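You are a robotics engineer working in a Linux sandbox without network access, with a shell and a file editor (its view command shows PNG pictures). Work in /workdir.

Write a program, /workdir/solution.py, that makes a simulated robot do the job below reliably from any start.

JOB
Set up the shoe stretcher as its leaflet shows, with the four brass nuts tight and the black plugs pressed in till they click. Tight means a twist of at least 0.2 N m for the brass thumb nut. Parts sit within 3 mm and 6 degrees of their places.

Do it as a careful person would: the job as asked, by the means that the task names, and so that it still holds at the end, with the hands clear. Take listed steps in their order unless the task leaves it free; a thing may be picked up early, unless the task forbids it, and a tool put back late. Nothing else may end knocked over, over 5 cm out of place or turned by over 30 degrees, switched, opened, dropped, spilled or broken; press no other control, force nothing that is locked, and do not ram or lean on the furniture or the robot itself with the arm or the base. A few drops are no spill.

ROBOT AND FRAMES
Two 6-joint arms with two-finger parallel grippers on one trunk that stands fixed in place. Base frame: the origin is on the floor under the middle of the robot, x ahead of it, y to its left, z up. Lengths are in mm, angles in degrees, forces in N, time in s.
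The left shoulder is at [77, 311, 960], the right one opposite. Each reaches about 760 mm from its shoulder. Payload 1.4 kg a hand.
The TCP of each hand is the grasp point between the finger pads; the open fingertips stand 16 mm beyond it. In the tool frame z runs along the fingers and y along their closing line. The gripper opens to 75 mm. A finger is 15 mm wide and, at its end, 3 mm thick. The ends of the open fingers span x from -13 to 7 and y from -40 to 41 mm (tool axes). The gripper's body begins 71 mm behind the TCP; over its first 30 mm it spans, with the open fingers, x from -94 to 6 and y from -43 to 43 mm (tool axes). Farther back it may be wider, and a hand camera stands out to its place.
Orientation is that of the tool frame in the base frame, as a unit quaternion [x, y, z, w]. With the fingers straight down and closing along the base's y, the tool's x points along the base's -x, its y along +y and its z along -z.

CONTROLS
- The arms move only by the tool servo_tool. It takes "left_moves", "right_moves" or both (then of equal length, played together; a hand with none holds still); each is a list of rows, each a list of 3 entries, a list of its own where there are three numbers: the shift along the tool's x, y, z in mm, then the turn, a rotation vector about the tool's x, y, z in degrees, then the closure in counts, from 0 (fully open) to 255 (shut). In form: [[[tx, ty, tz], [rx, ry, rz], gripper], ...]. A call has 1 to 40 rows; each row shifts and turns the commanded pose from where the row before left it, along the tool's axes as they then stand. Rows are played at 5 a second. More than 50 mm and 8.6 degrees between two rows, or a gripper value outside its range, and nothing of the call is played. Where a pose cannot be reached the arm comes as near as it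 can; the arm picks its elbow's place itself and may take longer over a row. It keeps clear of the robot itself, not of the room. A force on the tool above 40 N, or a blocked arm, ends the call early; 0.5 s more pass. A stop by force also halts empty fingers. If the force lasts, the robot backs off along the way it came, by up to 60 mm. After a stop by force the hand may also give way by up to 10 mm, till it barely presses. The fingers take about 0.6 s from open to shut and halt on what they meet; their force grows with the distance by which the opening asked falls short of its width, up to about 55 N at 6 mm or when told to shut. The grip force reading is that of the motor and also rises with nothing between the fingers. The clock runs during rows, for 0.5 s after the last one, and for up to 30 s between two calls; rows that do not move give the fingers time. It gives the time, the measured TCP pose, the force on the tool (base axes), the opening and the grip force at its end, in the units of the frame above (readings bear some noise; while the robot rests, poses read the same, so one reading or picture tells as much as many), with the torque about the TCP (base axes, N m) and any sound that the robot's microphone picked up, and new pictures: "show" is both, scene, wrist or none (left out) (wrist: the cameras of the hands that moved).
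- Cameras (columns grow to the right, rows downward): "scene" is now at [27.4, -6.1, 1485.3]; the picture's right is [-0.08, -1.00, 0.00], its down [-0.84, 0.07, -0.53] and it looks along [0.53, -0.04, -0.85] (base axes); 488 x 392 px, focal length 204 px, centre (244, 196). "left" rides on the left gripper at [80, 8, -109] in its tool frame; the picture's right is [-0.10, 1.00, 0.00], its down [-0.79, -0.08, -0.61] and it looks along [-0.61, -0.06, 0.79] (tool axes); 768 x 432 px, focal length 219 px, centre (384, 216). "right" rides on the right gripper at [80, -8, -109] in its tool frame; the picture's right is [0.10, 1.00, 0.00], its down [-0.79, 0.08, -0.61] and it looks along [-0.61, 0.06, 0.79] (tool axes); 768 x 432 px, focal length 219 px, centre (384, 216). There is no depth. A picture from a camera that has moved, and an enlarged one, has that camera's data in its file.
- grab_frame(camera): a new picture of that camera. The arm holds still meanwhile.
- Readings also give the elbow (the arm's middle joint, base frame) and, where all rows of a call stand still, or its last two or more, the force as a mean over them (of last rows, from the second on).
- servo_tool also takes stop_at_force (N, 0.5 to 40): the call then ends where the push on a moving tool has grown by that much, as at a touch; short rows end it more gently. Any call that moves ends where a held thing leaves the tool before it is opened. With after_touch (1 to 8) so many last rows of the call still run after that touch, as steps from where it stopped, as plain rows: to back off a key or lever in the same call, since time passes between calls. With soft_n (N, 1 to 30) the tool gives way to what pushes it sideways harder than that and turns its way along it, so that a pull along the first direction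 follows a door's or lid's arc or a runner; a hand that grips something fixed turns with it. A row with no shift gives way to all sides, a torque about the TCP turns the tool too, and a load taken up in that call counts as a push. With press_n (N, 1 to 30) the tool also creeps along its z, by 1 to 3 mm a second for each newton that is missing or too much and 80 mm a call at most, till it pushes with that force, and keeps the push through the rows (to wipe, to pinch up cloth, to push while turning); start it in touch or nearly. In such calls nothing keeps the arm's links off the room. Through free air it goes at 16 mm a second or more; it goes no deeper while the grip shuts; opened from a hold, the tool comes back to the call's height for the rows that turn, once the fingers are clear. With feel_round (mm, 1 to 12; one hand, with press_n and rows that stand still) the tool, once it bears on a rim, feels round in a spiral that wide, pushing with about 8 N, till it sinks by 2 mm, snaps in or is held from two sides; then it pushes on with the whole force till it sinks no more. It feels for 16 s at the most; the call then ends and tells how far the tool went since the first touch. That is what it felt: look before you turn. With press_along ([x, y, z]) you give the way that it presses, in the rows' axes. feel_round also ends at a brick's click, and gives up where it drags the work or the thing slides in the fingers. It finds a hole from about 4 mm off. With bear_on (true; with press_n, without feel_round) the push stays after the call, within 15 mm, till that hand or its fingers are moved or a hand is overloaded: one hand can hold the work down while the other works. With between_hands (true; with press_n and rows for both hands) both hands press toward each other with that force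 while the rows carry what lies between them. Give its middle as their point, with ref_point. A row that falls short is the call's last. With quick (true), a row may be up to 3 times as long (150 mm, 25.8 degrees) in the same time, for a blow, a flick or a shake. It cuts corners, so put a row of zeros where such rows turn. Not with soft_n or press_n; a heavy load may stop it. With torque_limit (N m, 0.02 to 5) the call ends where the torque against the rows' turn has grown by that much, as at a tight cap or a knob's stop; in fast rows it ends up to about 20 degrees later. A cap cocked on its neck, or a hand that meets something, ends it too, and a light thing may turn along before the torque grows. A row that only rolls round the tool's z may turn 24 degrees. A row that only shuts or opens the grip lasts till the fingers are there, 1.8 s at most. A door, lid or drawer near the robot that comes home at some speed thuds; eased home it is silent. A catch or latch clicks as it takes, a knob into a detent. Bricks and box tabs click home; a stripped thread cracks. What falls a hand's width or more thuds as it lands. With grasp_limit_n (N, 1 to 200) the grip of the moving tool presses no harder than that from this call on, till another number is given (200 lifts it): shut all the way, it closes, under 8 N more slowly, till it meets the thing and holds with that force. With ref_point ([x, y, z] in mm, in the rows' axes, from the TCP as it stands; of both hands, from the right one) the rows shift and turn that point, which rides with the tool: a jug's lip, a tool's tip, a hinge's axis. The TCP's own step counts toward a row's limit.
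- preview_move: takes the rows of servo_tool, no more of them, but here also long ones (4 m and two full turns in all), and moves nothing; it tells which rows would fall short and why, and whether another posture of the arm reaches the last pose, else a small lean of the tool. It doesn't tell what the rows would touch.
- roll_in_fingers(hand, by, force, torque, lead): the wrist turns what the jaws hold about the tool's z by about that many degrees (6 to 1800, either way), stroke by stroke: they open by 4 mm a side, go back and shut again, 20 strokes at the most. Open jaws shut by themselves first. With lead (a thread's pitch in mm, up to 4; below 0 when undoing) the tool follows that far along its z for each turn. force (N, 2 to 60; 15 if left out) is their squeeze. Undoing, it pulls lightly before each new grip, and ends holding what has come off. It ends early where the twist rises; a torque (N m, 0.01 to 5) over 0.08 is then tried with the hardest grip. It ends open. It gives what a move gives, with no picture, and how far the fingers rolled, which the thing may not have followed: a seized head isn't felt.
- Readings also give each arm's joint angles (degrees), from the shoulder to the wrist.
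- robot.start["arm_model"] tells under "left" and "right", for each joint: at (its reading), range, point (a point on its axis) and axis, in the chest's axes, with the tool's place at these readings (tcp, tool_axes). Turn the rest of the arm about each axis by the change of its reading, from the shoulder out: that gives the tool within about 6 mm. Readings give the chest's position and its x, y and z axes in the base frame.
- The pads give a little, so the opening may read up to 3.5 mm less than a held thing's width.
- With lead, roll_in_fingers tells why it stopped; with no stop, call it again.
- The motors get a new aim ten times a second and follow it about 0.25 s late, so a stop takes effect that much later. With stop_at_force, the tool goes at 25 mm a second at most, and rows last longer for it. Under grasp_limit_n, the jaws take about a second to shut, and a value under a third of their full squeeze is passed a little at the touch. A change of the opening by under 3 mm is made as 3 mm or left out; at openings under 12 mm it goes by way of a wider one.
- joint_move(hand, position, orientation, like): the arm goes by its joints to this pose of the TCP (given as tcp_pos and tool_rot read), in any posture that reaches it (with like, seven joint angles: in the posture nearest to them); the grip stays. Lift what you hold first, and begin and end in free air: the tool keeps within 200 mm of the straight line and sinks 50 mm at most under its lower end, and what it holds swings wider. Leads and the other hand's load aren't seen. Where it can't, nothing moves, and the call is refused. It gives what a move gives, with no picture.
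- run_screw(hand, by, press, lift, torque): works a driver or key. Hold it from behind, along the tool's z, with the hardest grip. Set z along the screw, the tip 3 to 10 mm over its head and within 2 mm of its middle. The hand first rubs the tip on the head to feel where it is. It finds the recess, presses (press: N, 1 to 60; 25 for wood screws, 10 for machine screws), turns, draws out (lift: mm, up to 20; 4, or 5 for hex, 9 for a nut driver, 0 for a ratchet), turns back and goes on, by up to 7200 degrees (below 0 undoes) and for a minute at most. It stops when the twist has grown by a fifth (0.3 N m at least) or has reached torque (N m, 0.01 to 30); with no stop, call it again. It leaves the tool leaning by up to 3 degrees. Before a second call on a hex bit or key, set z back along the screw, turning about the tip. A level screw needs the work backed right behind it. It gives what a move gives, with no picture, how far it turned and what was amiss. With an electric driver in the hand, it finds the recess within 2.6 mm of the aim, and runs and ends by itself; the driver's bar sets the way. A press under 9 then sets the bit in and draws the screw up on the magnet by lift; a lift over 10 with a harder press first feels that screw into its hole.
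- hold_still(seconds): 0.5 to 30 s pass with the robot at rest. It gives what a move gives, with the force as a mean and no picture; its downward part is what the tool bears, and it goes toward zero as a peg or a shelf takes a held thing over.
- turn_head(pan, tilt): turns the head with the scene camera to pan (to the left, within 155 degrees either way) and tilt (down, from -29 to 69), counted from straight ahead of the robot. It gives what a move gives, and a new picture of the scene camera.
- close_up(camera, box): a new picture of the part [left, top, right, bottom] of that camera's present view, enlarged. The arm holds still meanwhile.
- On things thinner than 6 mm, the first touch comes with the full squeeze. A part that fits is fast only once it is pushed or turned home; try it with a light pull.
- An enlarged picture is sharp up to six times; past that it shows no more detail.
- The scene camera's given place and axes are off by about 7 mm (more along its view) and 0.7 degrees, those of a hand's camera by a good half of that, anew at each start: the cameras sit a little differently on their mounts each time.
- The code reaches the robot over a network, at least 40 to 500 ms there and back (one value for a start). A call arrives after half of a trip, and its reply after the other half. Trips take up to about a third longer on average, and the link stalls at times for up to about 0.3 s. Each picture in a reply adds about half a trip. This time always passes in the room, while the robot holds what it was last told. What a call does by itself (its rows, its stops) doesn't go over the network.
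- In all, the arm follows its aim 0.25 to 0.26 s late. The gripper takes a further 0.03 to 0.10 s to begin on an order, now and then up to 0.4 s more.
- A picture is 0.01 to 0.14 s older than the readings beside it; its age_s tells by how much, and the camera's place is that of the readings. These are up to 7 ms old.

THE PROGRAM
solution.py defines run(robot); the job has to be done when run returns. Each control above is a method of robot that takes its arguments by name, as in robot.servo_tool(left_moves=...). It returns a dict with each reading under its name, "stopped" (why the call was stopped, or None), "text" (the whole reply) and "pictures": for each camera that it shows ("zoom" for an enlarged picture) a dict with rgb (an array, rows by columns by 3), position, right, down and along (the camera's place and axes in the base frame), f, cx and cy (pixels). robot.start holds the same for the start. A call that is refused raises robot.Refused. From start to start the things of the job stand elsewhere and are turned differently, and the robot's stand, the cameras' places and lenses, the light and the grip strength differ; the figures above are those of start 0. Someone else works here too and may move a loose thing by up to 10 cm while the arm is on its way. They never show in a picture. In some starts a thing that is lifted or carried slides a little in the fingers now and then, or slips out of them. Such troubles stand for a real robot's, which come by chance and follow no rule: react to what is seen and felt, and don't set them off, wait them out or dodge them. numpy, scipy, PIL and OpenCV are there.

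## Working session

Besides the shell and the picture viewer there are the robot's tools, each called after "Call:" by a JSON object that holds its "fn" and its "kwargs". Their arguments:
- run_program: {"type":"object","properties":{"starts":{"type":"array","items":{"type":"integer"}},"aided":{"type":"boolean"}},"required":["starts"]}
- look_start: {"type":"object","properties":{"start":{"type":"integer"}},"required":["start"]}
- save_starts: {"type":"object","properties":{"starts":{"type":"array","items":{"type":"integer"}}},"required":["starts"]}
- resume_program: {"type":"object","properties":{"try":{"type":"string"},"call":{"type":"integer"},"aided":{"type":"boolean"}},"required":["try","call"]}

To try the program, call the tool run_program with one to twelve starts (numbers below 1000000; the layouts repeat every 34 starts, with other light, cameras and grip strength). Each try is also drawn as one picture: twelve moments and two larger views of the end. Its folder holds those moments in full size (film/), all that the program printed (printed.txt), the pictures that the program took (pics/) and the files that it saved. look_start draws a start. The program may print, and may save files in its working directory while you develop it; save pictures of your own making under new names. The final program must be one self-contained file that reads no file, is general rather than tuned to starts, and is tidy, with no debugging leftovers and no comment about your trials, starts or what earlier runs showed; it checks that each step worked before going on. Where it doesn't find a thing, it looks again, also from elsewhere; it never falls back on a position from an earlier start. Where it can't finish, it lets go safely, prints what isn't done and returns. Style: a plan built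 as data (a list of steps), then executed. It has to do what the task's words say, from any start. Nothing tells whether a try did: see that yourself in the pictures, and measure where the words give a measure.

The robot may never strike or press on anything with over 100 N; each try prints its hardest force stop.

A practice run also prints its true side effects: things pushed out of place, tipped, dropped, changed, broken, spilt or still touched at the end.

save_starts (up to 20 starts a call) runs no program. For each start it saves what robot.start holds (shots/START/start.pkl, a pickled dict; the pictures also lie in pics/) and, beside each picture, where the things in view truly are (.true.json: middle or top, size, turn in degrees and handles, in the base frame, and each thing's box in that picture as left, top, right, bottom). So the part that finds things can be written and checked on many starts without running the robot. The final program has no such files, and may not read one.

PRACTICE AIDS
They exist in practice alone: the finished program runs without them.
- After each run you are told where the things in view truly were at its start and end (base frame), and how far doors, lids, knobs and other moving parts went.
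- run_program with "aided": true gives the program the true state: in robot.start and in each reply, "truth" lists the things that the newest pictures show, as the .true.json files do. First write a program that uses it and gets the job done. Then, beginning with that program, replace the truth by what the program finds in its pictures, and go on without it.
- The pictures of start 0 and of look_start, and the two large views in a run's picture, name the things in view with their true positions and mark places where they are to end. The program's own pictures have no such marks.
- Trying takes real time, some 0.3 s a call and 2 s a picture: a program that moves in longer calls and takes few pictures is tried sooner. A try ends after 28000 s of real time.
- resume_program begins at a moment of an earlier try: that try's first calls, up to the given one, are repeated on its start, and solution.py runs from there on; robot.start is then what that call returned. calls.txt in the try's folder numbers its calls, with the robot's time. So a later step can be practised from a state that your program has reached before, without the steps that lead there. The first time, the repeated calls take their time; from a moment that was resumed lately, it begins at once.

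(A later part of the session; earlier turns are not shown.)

```bash
cd /workdir; ls; wc -l src/*; cat solution.py; df -h . | tail -1
```

```text
build.py
dev
held
mont.py
old
pics
release.py
runs
shots
solution.py
src
start0
v
   171 src/a_geometry.py
   129 src/b_shapes.py
   146 src/c_vision.py
   327 src/d_arm.py
   247 src/e_search.py
   215 src/f_room.py
   384 src/g_plans.py
   256 src/h_job.py
   486 src/i_hands.py
    89 src/z_plan.py
  2450 total
import sys; sys.path.insert(0,"/workdir/dev")
from lab import *
def run(robot):
    go(robot)
/dev/vda        252G   30G   52G  37% /
```

```bash
cd /workdir; cat src/z_plan.py
```

```text
# ---------------------------------------------------------------- the job

Step = namedtuple("Step", "title action arguments")
BOTH = (("left", 1), ("right", -1))


def both(action, kind, x, y, z, title):
    """The same step for the left and the right stretcher."""
    return [Step(f"{title} ({side} stretcher)", action, (kind.format(side), shift(x, sign * y, z))) for side, sign in BOTH]


def in_turn(*lists):
    return [step for steps in zip(*lists) for step in steps]


BLOCKS = [*both("slide_on", "instep block", INSTEP_POST, STRETCHER, 26, "fit the instep block"),
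          *both("slide_on", "heel block", HEEL_POST, STRETCHER, 12, "fit the heel block")]
PLAN = [
    Step("find the plate and the parts", "survey", ()),
    *(Step(f"calibrate the {side} hand", "calibrate", (side,)) for side, _ in BOTH),
    Step("look for hidden parts", "scan_front", ()),
    *both("slide_on", "heel riser", HEEL_POST, STRETCHER, 0, "fit the heel riser"),
    *both("slide_on", "wedge", INSTEP_POST, STRETCHER, 0, "fit the spreader wedge"),
    *both("slide_on", "{} inner toe", *INNER_PIN, 0, "fit the inner toe half"),
    *both("slide_on", "{} outer toe", *OUTER_PIN, 0, "fit the outer toe half"),
    *(step for half, x, y in (("inner", 64.2, 39.7), ("outer", 56.3, 95)) for step in in_turn(
        both("plug_in", "plug", x, y, 26, f"stand a plug in the {half} toe half"),
        both("press_home", "plug", x, y, 26, f"press the {half} plug till it clicks"))),
    Step("move the nuts that the blocks would shut in", "make_room", ("nut", [step.arguments for step in BLOCKS])),
    *BLOCKS,
    *(step for post, x in (("instep", INSTEP_POST), ("heel", HEEL_POST)) for step in in_turn(
        both("slide_on", "nut", x, STRETCHER, 53.5, f"slip a nut over the {post} post"),
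        both("tighten", "nut", x, STRETCHER, 46, f"tighten the {post} nut"))),
]


class Job(Hands):
    """Carries out steps, and gets the hands free again when one goes wrong."""

    ATTEMPTS = 12

    def do(self, step):
        for _ in range(self.ATTEMPTS):
            try:
                self.aim = None
                getattr(self, step.action)(*step.arguments)
                return True
            except (Trouble, self.link.robot.Refused) as trouble:
                print(f"{step.title}: {trouble}")
                note("TROUBLE", step.title, trouble)
                self.recover()
        return False

    def recover(self):
        """Notes the pose that has failed, lays down what is held and opens the fingers."""
        for _ in range(3):
            hold = self.hold
            if hold and hold.arm.gap < .5 * hold.width:
                hold.part.pose, self.hold, self.aim = hold.pose(), None, None
                self.room.lose(hold.part)
            if self.aim:
                (arm, tool), self.aim = self.aim, None
                arm.shunned.append(tool)
            if self.hold:
                try:
                    self.set_down()
                    self.aim = None
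                except (Trouble, self.link.robot.Refused) as trouble:
                    print(f"laying down the {hold.part.kind}: {trouble}")
        for arm in self.arms:
            if arm.grip == 255 and not self.hold:
                arm.set_grip(arm.gap + 12)

    def withdraw(self):
        for arm in self.arms:
            try:
                self.park(arm)
            except (Trouble, self.link.robot.Refused) as trouble:
                print(f"parking the {arm.name} arm: {trouble}")


def run(robot):
    job, steps = Job(robot), list(PLAN)
    while steps and job.do(steps[0]):
        steps.pop(0)
    job.withdraw()
    print("Not done: " + "; ".join(step.title for step in steps) if steps else "The shoe stretcher is set up.")
```

```bash
cd /workdir; cat src/i_hands.py
```

```text
# ---------------------------------------------------------------- handling

# Readings of the twist on a nut (N m), which include up to 0.2 of the joints' friction: the aim, and the least.
FIRM, TIGHT = .58, .46
# The cost of a grasp above which it pays to move other parts out of its way.
AWKWARD = 19.


class Hold:
    """A part in a hand; grasp is the tool's pose in the part's frame."""

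    def __init__(self, arm, part, grasp):
        self.arm, self.part, self.grasp, self.width = arm, part, grasp, arm.gap + 1
        self.taken = resting(part.kind, 0, 0, 0) @ grasp

    def pose(self):
        return self.arm.tool() @ inv(self.grasp)

    def laying_grasp(self):
        """The grasp to lay the part down with: the hand leans as when it took it, if the part will then settle flat."""
        pose = self.taken @ inv(self.grasp)
        if lean(pose @ inv(RESTING[self.part.kind])) > (10 if self.part.kind == "plug" else 25):
            return self.grasp
        sunk = max(TABLE - at(pose, self.part.shape.points)[:, 2].min(), 0)
        return inv(resting(self.part.kind, *spot(self.part.kind, pose))) @ shift(z=sunk) @ self.taken


class Hands(Eyes):
    """Picks parts up, sets them down and fits them; aim is the arm and tool pose being worked toward."""

    hold = aim = None

    def move(self, arm, tool, step=8., rest=2):
        stopped = arm.line(shift(*-arm.bias) @ tool, step, rest=rest)
        if stopped:
            raise Trouble(stopped)

    def sink(self, arm, tool, height, tolerance):
        """Comes straight down to a pose from this height, again until the miss (along, across the fingers, up) is small."""
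        across = turn("z", heading(tool @ turn("z", 90)) - 90)[:3, :3]
        for tries in range(8):
            if tries or arm.tool()[2, 3] < tool[2, 3] + height - 6:
                self.move(arm, shift(z=height) @ tool, 12, 1)
            self.move(arm, tool, 6, 3)
            miss = arm.tool()[:3, 3] - tool[:3, 3]
            note("sink", miss @ across, arm.bias)
            if 0 < miss[2] < 3.5 and arm.force[2] > 10:
                miss[2] = 0
            if tries and miss[2] > 3.5 and arm.force[2] > 7:
                raise Trouble("the fingers have come down on something")
            arm.correct(miss)
            if (np.abs(miss @ across) < np.multiply(tolerance, 1 + tries / 10)).all():
                return
        raise Trouble("the hand did not get to its place")

    def best_tool(self, arm, part, pose, grasp, width, seated=False):
        return [x[0, 0] for x in best_spin(arm, self.room.relief(part), part.kind, pose[None], grasp[None], width, seated)]

    def choose(self, kind, seat):
        """The loose part of this kind that is easiest to bring to the seat."""
        if self.room.lost or not self.room.loose(kind):
            self.search(kind)
        parts = self.room.loose(kind)
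        if len(parts) == 1:
            return parts[0]
        return min(parts, key=lambda part: Route(self.room, self.room.relief(part), part, seat).cost
                   + np.linalg.norm(part.middle() - seat[:3, 3]) / 200)

    def approach(self, part, goal):
        """Brings a hand over the part and looks at it there; gives the route that it is to take, or a drag."""
        looked = None
        for looks in range(9):
            reluctance = [0 if looked in (None, arm) else 2.5 * looks for arm in self.arms]
            move = best_move(self.room, self.room.relief(part), part, goal, reluctance)
            note("route", part.kind, move.arm.name, move.cost, getattr(move, "way", None), getattr(move, "firm", None))
            if move.cost > AWKWARD and goal.ndim == 2 and looks < 5 and self.clear_round(part, goal, move.cost):
                looked = None
            elif not np.isfinite(move.cost):
                if not self.find_again(part) and looks:
                    raise Trouble(f"no way to grip the {part.kind} was found")
            elif looked is move.arm:
                self.aim = move.arm, move.tool
                return move
            else:
                looked = move.arm if self.inspect(part, move) else None
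        raise Trouble(f"no hand settled on the {part.kind}")

    def inspect(self, part, move):
        """Looks at a part with the hand that is to take it; tells whether that has settled where it lies."""
        arm, tool = self.aim = move.arm, move.tool
        arm.set_grip(max(move.gap, 25))
        heights = np.arange(HOVER + 90 * ramp(-tool[2, 0], .3, .82), 19, -10)
        back = unit((arm.shoulder() - part.middle()) * (1, 1, 0)) * 30 * ramp(arm.calibration.joints(tool)[2], 65, 35)
        q = arm.calibration.joints(shift(*back[:2], heights) @ tool)
        self.travel(arm, q[(hand_room(arm, self.room.relief(), q, arm.gap, NOTHING) > 0).argmax()], rest=3)
        if not self.see_loose(arm, part):
            return not self.find_again(part)
        if part.ambiguous:
            self.find_again(part)
            part.ambiguous = False
            return False
        return True

    def clear_round(self, part, seat, cost):
        """Moves one of the loose parts that keep the hands from a part; tells whether there was one."""
        others = in_the_way(self.room, part, seat, cost)
        note("in the way", [other.kind for other in others])
        if others:
            other = min(others, key=lambda other: grip_costs(self.room, self.room.relief(other), other).min())
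            self.move_aside(other, [zone(part.middle(), 190)])
        return bool(others)

    def move_aside(self, part, more):
        """Lays a loose part in a place that leaves room for these things (shape, pose)."""
        stops = self.room.stops(self.room.relief(part, more=more), part.kind)
        for _ in range(6 if len(stops) else 0):
            move = self.approach(part, stops)
            if not isinstance(move, Drag):
                self.pick(part, move)
                return self.set_down(move.stops, move.rest)
            self.drag(part, move)
        raise Trouble(f"the {part.kind} could not be moved aside")

    def drag(self, part, drag):
        arm, tool = drag.arm, drag.tool
        arm.set_grip(0, rest=5)
        self.travel(arm, arm.calibration.joints(shift(z=25) @ tool), rest=1)
        self.sink(arm, shift(z=7) @ tool, 18, (1.6, 1.6, 2.5))
        self.move(arm, shift(z=-2) @ tool, 4)
        start = arm.tool()
        note("drag from", start[:3, 3] - tool[:3, 3], arm.force)
        steps = np.linspace(0, 1, int(np.linalg.norm(drag.way) / 4))[:, None]
        path = arm.calibration.joints(shift(*(steps * drag.way).T) @ start)
        points = at(start, (0, 0, 16)) + steps * drag.way
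        stopped = arm.send(arm.lead(path) + [arm.yielding(q, point, 3.5 * DOWN + 1.5 * unit(drag.way)) for q, point in zip(path, points)])
        note("dragged", stopped, arm.tool()[:3, 3] - start[:3, 3], arm.force)
        part.pose, part.ambiguous = shift(*(arm.tool() - start)[:2, 3]) @ part.pose, part.kind == "plug"
        self.move(arm, shift(z=30) @ arm.tool(), 6)

    def pick(self, part, route):
        arm, tool, gap, small = route.arm, route.tool, route.gap, part.kind in ("plug", "nut")
        depth = at(part.pose, part.shape.points)[:, 2].max() - at(tool, (0, 0, 16))[2] + 9
        if abs(arm.gap - gap) > 1.5:
            arm.set_grip(gap)
        self.travel(arm, arm.calibration.joints(shift(z=max(HOVER, depth + 15)) @ tool), rest=1)
        self.sink(arm, shift(z=depth) @ tool, 18, (3, (gap - route.width) / 4, 3))
        self.sink(arm, tool, depth, (1.8, 1.3, 1.5) if small else (4, 3, 2))
        grasp = route.grasp @ twist(untwist(inv(tool) @ arm.tool()) * (1, 0, 1, 0, 1, 0))
        if small:
            arm.set_grip(0, rest=10, grasp_limit_n=6)
            note("touched", arm.gap)
        arm.set_grip(0, rest=6, grasp_limit_n=200)
        note("gripped", arm.gap, route.width)
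        if arm.gap < route.width * .6 - 2:
            self.let_go(arm, gap)
            raise Trouble(f"the {part.kind} was missed")
        self.hold, part.tip = Hold(arm, part, grasp), np.eye(4)
        self.move(arm, shift(z=25) @ arm.tool(), rest=3)

    def fetch(self, part, seat):
        """Gets a part into a hand so that it can be fitted; gives the seat as turned for that hand, and the opening there."""
        for _ in range(8):
            route = self.approach(part, seat)
            if isinstance(route, Drag):
                self.drag(part, route)
                continue
            self.pick(part, route)
            hold = self.hold
            seen = self.see_held(hold.arm, part, hold.grasp)
            if seen is None:
                self.carry(shift(z=catches(part.kind, seat)[0] + 60) @ hold.pose())
                seen = self.see_held(hold.arm, part, hold.grasp)
            if seen is not None:
                hold.grasp = seen
                cost, tool, gap = self.best_tool(hold.arm, part, seat, seen, hold.width, True)
                note("fit cost", cost)
                if route.firm and cost < route.rest.min(initial=np.inf) + 3:
                    return shift(*seat[:3, 3]) @ turn("z", heading(tool @ inv(seen))), gap
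            self.set_down(route.stops, route.rest)
        raise Trouble(f"the {part.kind} could not be held the right way")

    def make_room(self, kind, coming):
        """Moves the loose parts of a kind that the coming ones (kind, seat) would shut in."""
        if self.room.lost:
            self.search(kind)
        more = [(SHAPES[other], seat) for other, seat in coming]
        for part in self.room.loose(kind):
            now, later = (grip_costs(self.room, self.room.relief(part, more=things), part).min() for things in ((), more))
            if later > now + 3:
                self.move_aside(part, more)

    def carry(self, pose):
        hold = self.hold
        q = hold.arm.calibration.joints(pose @ hold.grasp)
        self.travel(hold.arm, q, at(inv(hold.grasp), SURFACES[hold.part.kind]), hold.part, rest=3)

    def let_go(self, arm, gap):
        arm.set_grip(gap)
        self.hold = None
        self.move(arm, shift(z=HOVER) @ arm.tool(), 6)

    def set_down(self, stops=(), rest=0.):
        """Lays the held part on the table, at the stop from which the rest of its way is cheapest."""
        arm, part, relief = self.hold.arm, self.hold.part, self.room.relief(self.hold.part)
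        if not len(stops):
            stops, rest = self.room.stops(relief, part.kind), 0.
        grasp = self.hold.laying_grasp()
        cost, tools, gaps = (x[:, 0] for x in best_spin(arm, relief, part.kind, shift(z=3) @ stops, grasp[None], self.hold.width))
        k = (cost + rest + np.linalg.norm(tools[:, :2, 3] - arm.tool()[:2, 3], axis=1) / 1000).argmin()
        note("set down", cost[k], (cost + rest)[k], np.array(spot(part.kind, stops[k])))
        if not np.isfinite(cost[k]):
            return self.tip_off()
        self.aim = arm, tools[k]
        self.carry(shift(z=HOVER) @ tools[k] @ inv(self.hold.grasp))
        self.move(arm, shift(z=-5) @ tools[k], 5)
        note("laid", untwist(inv(tools[k]) @ arm.tool()), arm.force)
        part.pose = resting(part.kind, *spot(part.kind, arm.tool() @ inv(grasp)))
        self.let_go(arm, gaps[k])

    def tip_off(self):
        """Lets go of a part that cannot be laid flat, low over the table and leaning toward its proper side."""
        hold, arm, part, relief = self.hold, self.hold.arm, self.hold.part, self.room.relief(self.hold.part)
        costs, heights = releases(arm, part.kind, hold.grasp, hold.width)
        best = np.argsort(costs)[:40:2]
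        spots = np.array([shift(x, y, TABLE) @ turn("z", np.arange(0, 360, 20.))
                          for x, y in self.room.free_spots(relief, 30, 10)]).reshape(-1, 1, 4, 4)
        poses = spots @ shift(z=heights[best]) @ leaning(part.kind, DOWNS[best])
        cost, gap = assess(arm, relief, poses @ hold.grasp, hold.width)
        cost += costs[best] + ROOM_COST[relief.room(at(poses, SURFACES[part.kind]), 0, 0)] + np.arange(len(spots))[:, None] / 60
        if not np.isfinite(cost).any():
            raise Trouble(f"there is no place to lay the {part.kind}")
        k = np.unravel_index(cost.argmin(), cost.shape)
        note("tip off", cost[k], DOWNS[best[k[1]]], heights[best[k[1]]], float(LIES[part.kind].turns[best[k[1]]]), DOWNS[best[k[1]]] @ hold.grasp[:3, :3])
        self.aim = arm, poses[k] @ hold.grasp
        self.carry(shift(z=HOVER) @ poses[k])
        self.move(arm, shift(z=-5) @ poses[k] @ hold.grasp, 5)
        part.pose, self.hold = hold.pose(), None
        self.room.upset.add(part.kind)
        for more in (8, 20):
            arm.set_grip(hold.width + more, rest=6)
        self.move(arm, shift(z=15) @ arm.tool() @ shift(z=-45), 4)
        self.find_again(part, fallen=True)

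    def push(self, arm, point, forces, rest=3):
        """Presses down with these forces in turn at a point of the hand; the reason if the robot stopped.

        Far out the push leans away from the wrist, which is too soft to bear it otherwise."""
        lever = point - arm.calibration.frames(arm.q)[3][:3, 3]
        slope = lever[:2] / -lever[2]
        way = np.r_[unit(slope) * np.clip(np.linalg.norm(slope) - .16, 0, .3), -1]
        return arm.send([arm.q + arm.yielding(arm.q, point, force * way) for force in forces], rest=rest)

    def shake(self, pose, strength):
        """Bears down on the held part while rocking it sideways and about its upright axis."""
        arm, place = self.hold.arm, self.hold.pose()[:3, 3]
        phase = np.linspace(0, 4 * np.pi, 33)[1:]
        sideways = (3.5 + strength) * np.sin(phase)[:, None] * np.where(phase[:, None] <= 2 * np.pi, (1, 0, 0), (0, 1, 0))
        poses = shift(*place) @ turn("z", (1 + .8 * strength) * np.sin(1.5 * phase)) @ frame(pose[:3, :3], (0, 0, 0))
        path = arm.calibration.joints(poses @ self.hold.grasp)
        leads = [arm.yielding(q, place, force + (3 + strength) * DOWN) for q, force in zip(path, sideways)]
        stopped = arm.send(arm.lead(path) + leads, rest=1)
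        if stopped:
            raise Trouble(stopped)

    def look_again(self):
        """Measures anew where the hand is and how the part lies in it."""
        hold = self.hold
        self.see_plate(hold.arm, hold.arm.look())
        seen = self.see_held(hold.arm, hold.part, hold.grasp)
        if seen is None:
            raise Trouble(f"the {hold.part.kind} is not seen in the hand")
        hold.grasp = seen

    def thread_on(self, seat):
        """Lowers the held part until it has caught its first pin or hole."""
        hold, arm, top, hunt = self.hold, self.hold.arm, catches(self.hold.part.kind, seat)[0], Hunt()
        self.aim = arm, seat @ hold.grasp
        self.carry(shift(z=top + 20) @ seat)
        for tries in range(30):
            aim = shift(*hunt.aim()) @ seat
            if tries % 5 == 0:
                self.look_again()
                if not np.isfinite(assess(arm, self.room.relief(hold.part), (shift(z=8) @ seat @ hold.grasp)[None], hold.width - 4, top + 8)[0][0]):
                    raise Trouble(f"the {hold.part.kind} has turned in the fingers")
                self.move(arm, shift(z=top + 16) @ aim @ hold.grasp, 12, 1)
            self.move(arm, shift(z=top - 5.5) @ aim @ hold.grasp, 5)
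            miss = hold.pose()[:3, 3] - aim[:3, 3]
            note("peck", miss - (0, 0, top), hunt.aim(), arm.bias, untwist(inv(aim) @ hold.pose())[3:], arm.force)
            if miss[2] < top - 2.6 - ramp(np.linalg.norm(miss[:2]), 1.5, 3.5):
                return
            hunt.missed(miss[:2] + hunt.aim())
            arm.correct(miss * (1, 1, 0))
            self.move(arm, shift(*hunt.aim(), top + 16) @ seat @ hold.grasp, 12, 3 if tries % 5 == 4 else 1)
        raise Trouble(f"the {hold.part.kind} did not catch")

    def work_down(self, seat, pitched):
        """Slides a part that has caught down its pins, shaking it where it sticks; gives the height left, if it is on them."""
        def height():
            return hold.pose()[2, 3] - seat[2, 3]

        hold, stuck = self.hold, 0
        while height() > 2.6 and stuck < 4:
            before = height()
            level = max([level for level in catches(hold.part.kind, seat) if level < before + 2.2] + [3])
            pose = pitched if level > 3 else seat
            if stuck:
                self.shake(pose, stuck)
            else:
                self.move(hold.arm, shift(z=level - 5.5) @ pose @ hold.grasp, 5)
            note("down", stuck, level, untwist(inv(seat) @ hold.pose()), hold.arm.force)
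            if np.linalg.norm((hold.pose() - seat)[:2, 3]) > 5.5:
                return np.inf
            stuck = 0 if height() < level - 2.2 or height() < before - 2.5 and stuck else stuck + 1
        return height()

    def slide_on(self, kind, seat):
        """Fits a part over its pins."""
        part = self.choose(kind, seat)
        seat, gap = self.fetch(part, seat)
        arm, pitched = self.hold.arm, seat @ turn("y", -3.5 * ("toe" in kind))
        for _ in range(4):
            self.thread_on(pitched)
            if self.work_down(seat, pitched) < 4:
                part.pose, part.fitted, grasp = seat, True, self.hold.grasp
                self.let_go(arm, gap)
                height = self.see_fitted(arm, part)
                if height < 4:
                    return
                part.pose, part.fitted = shift(z=height) @ seat, False
                self.travel(arm, arm.calibration.joints(shift(z=HOVER) @ part.pose @ grasp))
                self.sink(arm, part.pose @ grasp, HOVER, (3, 2, 2))
                arm.set_grip(0, rest=6)
                self.hold = Hold(arm, part, grasp)
            self.move(arm, shift(z=catches(kind, seat)[0] + 20 + (seat - self.hold.pose())[2, 3]) @ arm.tool())
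        raise Trouble(f"the {kind} sticks on its pins")

    def touch_pose(self, point, without=None):
        """The arm and the tool's pose that best set the shut fingertips on a point."""
        tools, relief, choices = tips_on(point, range(-15, 50, 5)), self.room.relief(without), []
        for arm in self.arms:
            for cost, tool, q in zip(assess(arm, relief, tools, 0.)[0], tools, arm.calibration.joints(tools)):
                if np.isfinite(cost):
                    choices.append((cost + 3 * np.linalg.norm(arm.yielding(q, point, DOWN)[3:]), arm, tool))
        if not choices:
            raise Trouble("no hand can get there")
        return min(choices, key=lambda choice: choice[0])[1:]

    def plug_in(self, kind, seat):
        """Stands a plug in its hole."""
        part = self.choose(kind, seat)
        seat, gap = self.fetch(part, seat)
        arm = self.hold.arm
        self.link.heard.clear()
        self.thread_on(seat)
        self.move(arm, shift(z=-1) @ seat @ self.hold.grasp, 5)
        note("in", untwist(inv(seat) @ self.hold.pose()), arm.force)
        part.pose, part.fitted = shift(z=2) @ seat, True
        self.let_go(arm, gap)
        self.see_fitted(arm, part)

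    def clicked(self):
        return any("snap" in sound or "click" in sound for sound in self.link.heard)

    def press_home(self, kind, seat):
        """Presses a plug that stands in its hole until it clicks."""
        part = self.room.fitted(kind, seat)
        if self.clicked():
            return
        arm, tool = self.aim = self.touch_pose(at(part.pose, (0, 0, 13)), part)
        self.travel(arm, arm.calibration.joints(shift(z=30) @ tool), rest=3)
        self.see_plate(arm, arm.look())
        fit = track(self.close_look(arm, part, 10), part.shape, inv(arm.camera()) @ part.pose, spread(1.5, 1.5, .7, 1, 1, .01),
                    self.cover(arm, part)[:1], (4, 2.5, 1.5, 1))
        off = (arm.camera() @ fit.pose)[:3, 3] - part.pose[:3, 3]
        note("standing", fit.share, off)
        tool, top = shift(*off[:2]) @ tool, at(part.pose, (0, 0, 13))
        arm.set_grip(0, rest=5)
        self.sink(arm, shift(z=4) @ tool, 14, (1.8, 1.3, 2.5))
        self.move(arm, shift(z=-2) @ tool, 4)
        for force in (8, 13, 17, 20, 23, 26):
            stopped = self.push(arm, top, (force - 3, force))
            note("push", force, arm.tool()[:3, 3] - tool[:3, 3], arm.force)
            slid_off = tool[2, 3] - arm.tool()[2, 3] > 3.5 + force / 2
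            if self.clicked() or stopped or slid_off:
                break
        self.push(arm, top, np.multiply((.6, .3, 0), max(arm.force[2], 0)), 0)
        self.move(arm, shift(z=30) @ tool)
        if not self.clicked():
            raise Trouble("the plug did not click")
        part.pose = shift(z=-2) @ part.pose

    def longest_stroke(self, part, seat):
        """The arm and the tool's poses for the longest clockwise turn of a nut."""
        relief, choices = self.room.relief(part), []
        for arm in self.arms:
            yaws = np.degrees(np.arctan2(*(seat[:3, 3] - arm.shoulder())[1::-1])) + np.arange(120, -121, -7.5)
            for tilt in (0, 8, 14, 20, 26, 32, 38):
                hand = hand_pose(0, tilt)
                grasp = shift(-at(hand, BITE)[0], 0, 5.5 - at(hand, [(-5, 0, 16), (6.5, 0, 16)])[:, 2].min()) @ hand
                tools = seat @ turn("z", yaws) @ grasp
                cost = assess(arm, relief, tools, 27., 30)[0]
                for run, in ndimage.find_objects(ndimage.label(cost < 2)[0]):
                    choices.append((len(cost[run]) - tilt / 4 - cost[run].sum() / 2, arm, tools[run]))
        _, arm, tools = max(choices, key=lambda choice: choice[0], default=(0, None, ()))
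        if len(tools) < 7:
            raise Trouble("no hand can turn the nut")
        return arm, tools

    def turn_along(self, arm, tools, press=0., **options):
        path = arm.calibration.joints(shift(*-arm.bias) @ tools)
        return arm.send(arm.lead(path) + arm.yielding(path, tools[0, :3, 3], press * DOWN), **options)

    def grip_nut(self, arm, force):
        arm.set_grip(0, rest=6, grasp_limit_n=force)
        if not 22 < arm.gap < 29:
            raise Trouble("the nut is not between the fingers")

    def run_down(self, arm, tools):
        """One stroke on a nut, and the way back; tells whether the nut has met resistance."""
        self.grip_nut(arm, 35)
        stopped = self.turn_along(arm, tools[1:], 2., torque_limit=.25)
        resists = arm.torque[2] > .35 or bool(stopped)
        note("stroke", stopped, arm.torque[2], arm.gap)
        arm.set_grip(38, rest=3)
        reached = np.abs(wrap(heading(tools) - heading(arm.tool()))).argmin()
        stopped = self.turn_along(arm, tools[reached::-1])
        if stopped:
            raise Trouble(stopped)
        note("back", arm.tool()[:3, 3] - tools[0, :3, 3], arm.bias)
        arm.correct(arm.tool()[:3, 3] - tools[0, :3, 3])
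        return resists

    def wind_up(self, arm, tools):
        """Turns a nut on in small steps with the hardest grip; gives the highest twist that the motors read."""
        self.grip_nut(arm, 200)
        most = 0
        for tool in [tool @ twist(untwist(inv(tool) @ following) * part)
                     for tool, following in zip(tools[:6], tools[1:]) for part in (.5, 1)]:
            if self.turn_along(arm, tool[None]):
                raise Trouble("the arm stopped while tightening")
            most = max(most, arm.torque[2])
            note("wind", arm.torque[2])
            if most > FIRM:
                break
        arm.set_grip(38, rest=3)
        return most

    def tighten(self, kind, seat):
        """Screws a nut down its post until it is tight."""
        part = self.room.fitted(kind, seat)
        arm, tools = self.longest_stroke(part, seat)
        self.aim = arm, tools[0]
        note("strokes", arm.name, len(tools), lean(tools[0]))
        arm.set_grip(40)
        self.travel(arm, arm.calibration.joints(shift(z=30) @ tools[0]), rest=3)
        self.see_plate(arm, arm.look())
        self.sink(arm, tools[0], 30, (2.5, 2.5, 2))
        for _ in range(int(4000 / (7.5 * len(tools))) + 2):
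            if self.run_down(arm, tools):
                most = self.wind_up(arm, tools)
                if most > TIGHT:
                    break
                self.turn_along(arm, tools[6::-1])
        else:
            raise Trouble("the nut does not get tight")
        self.let_go(arm, 40)
        part.pose = seat
        if self.see_fitted(arm, part) > 4:
            raise Trouble("the nut is tight but not down")


class Hunt:
    """Where a pin or hole may be, given the places where a part has missed it."""

    PLACES = np.stack(np.meshgrid(*[np.arange(-5, 5.1, .5)] * 2, indexing="ij"), -1)

    def __init__(self):
        self.chance = (1 + (self.PLACES ** 2).sum(-1) / 3) ** -2.5

    def missed(self, place):
        self.chance *= 1 - .8 * ramp(np.linalg.norm(self.PLACES - place, axis=-1), 1.8, .6)

    def aim(self):
        return self.PLACES.reshape(-1, 2)[ndimage.gaussian_filter(self.chance, 2).argmax()]
```

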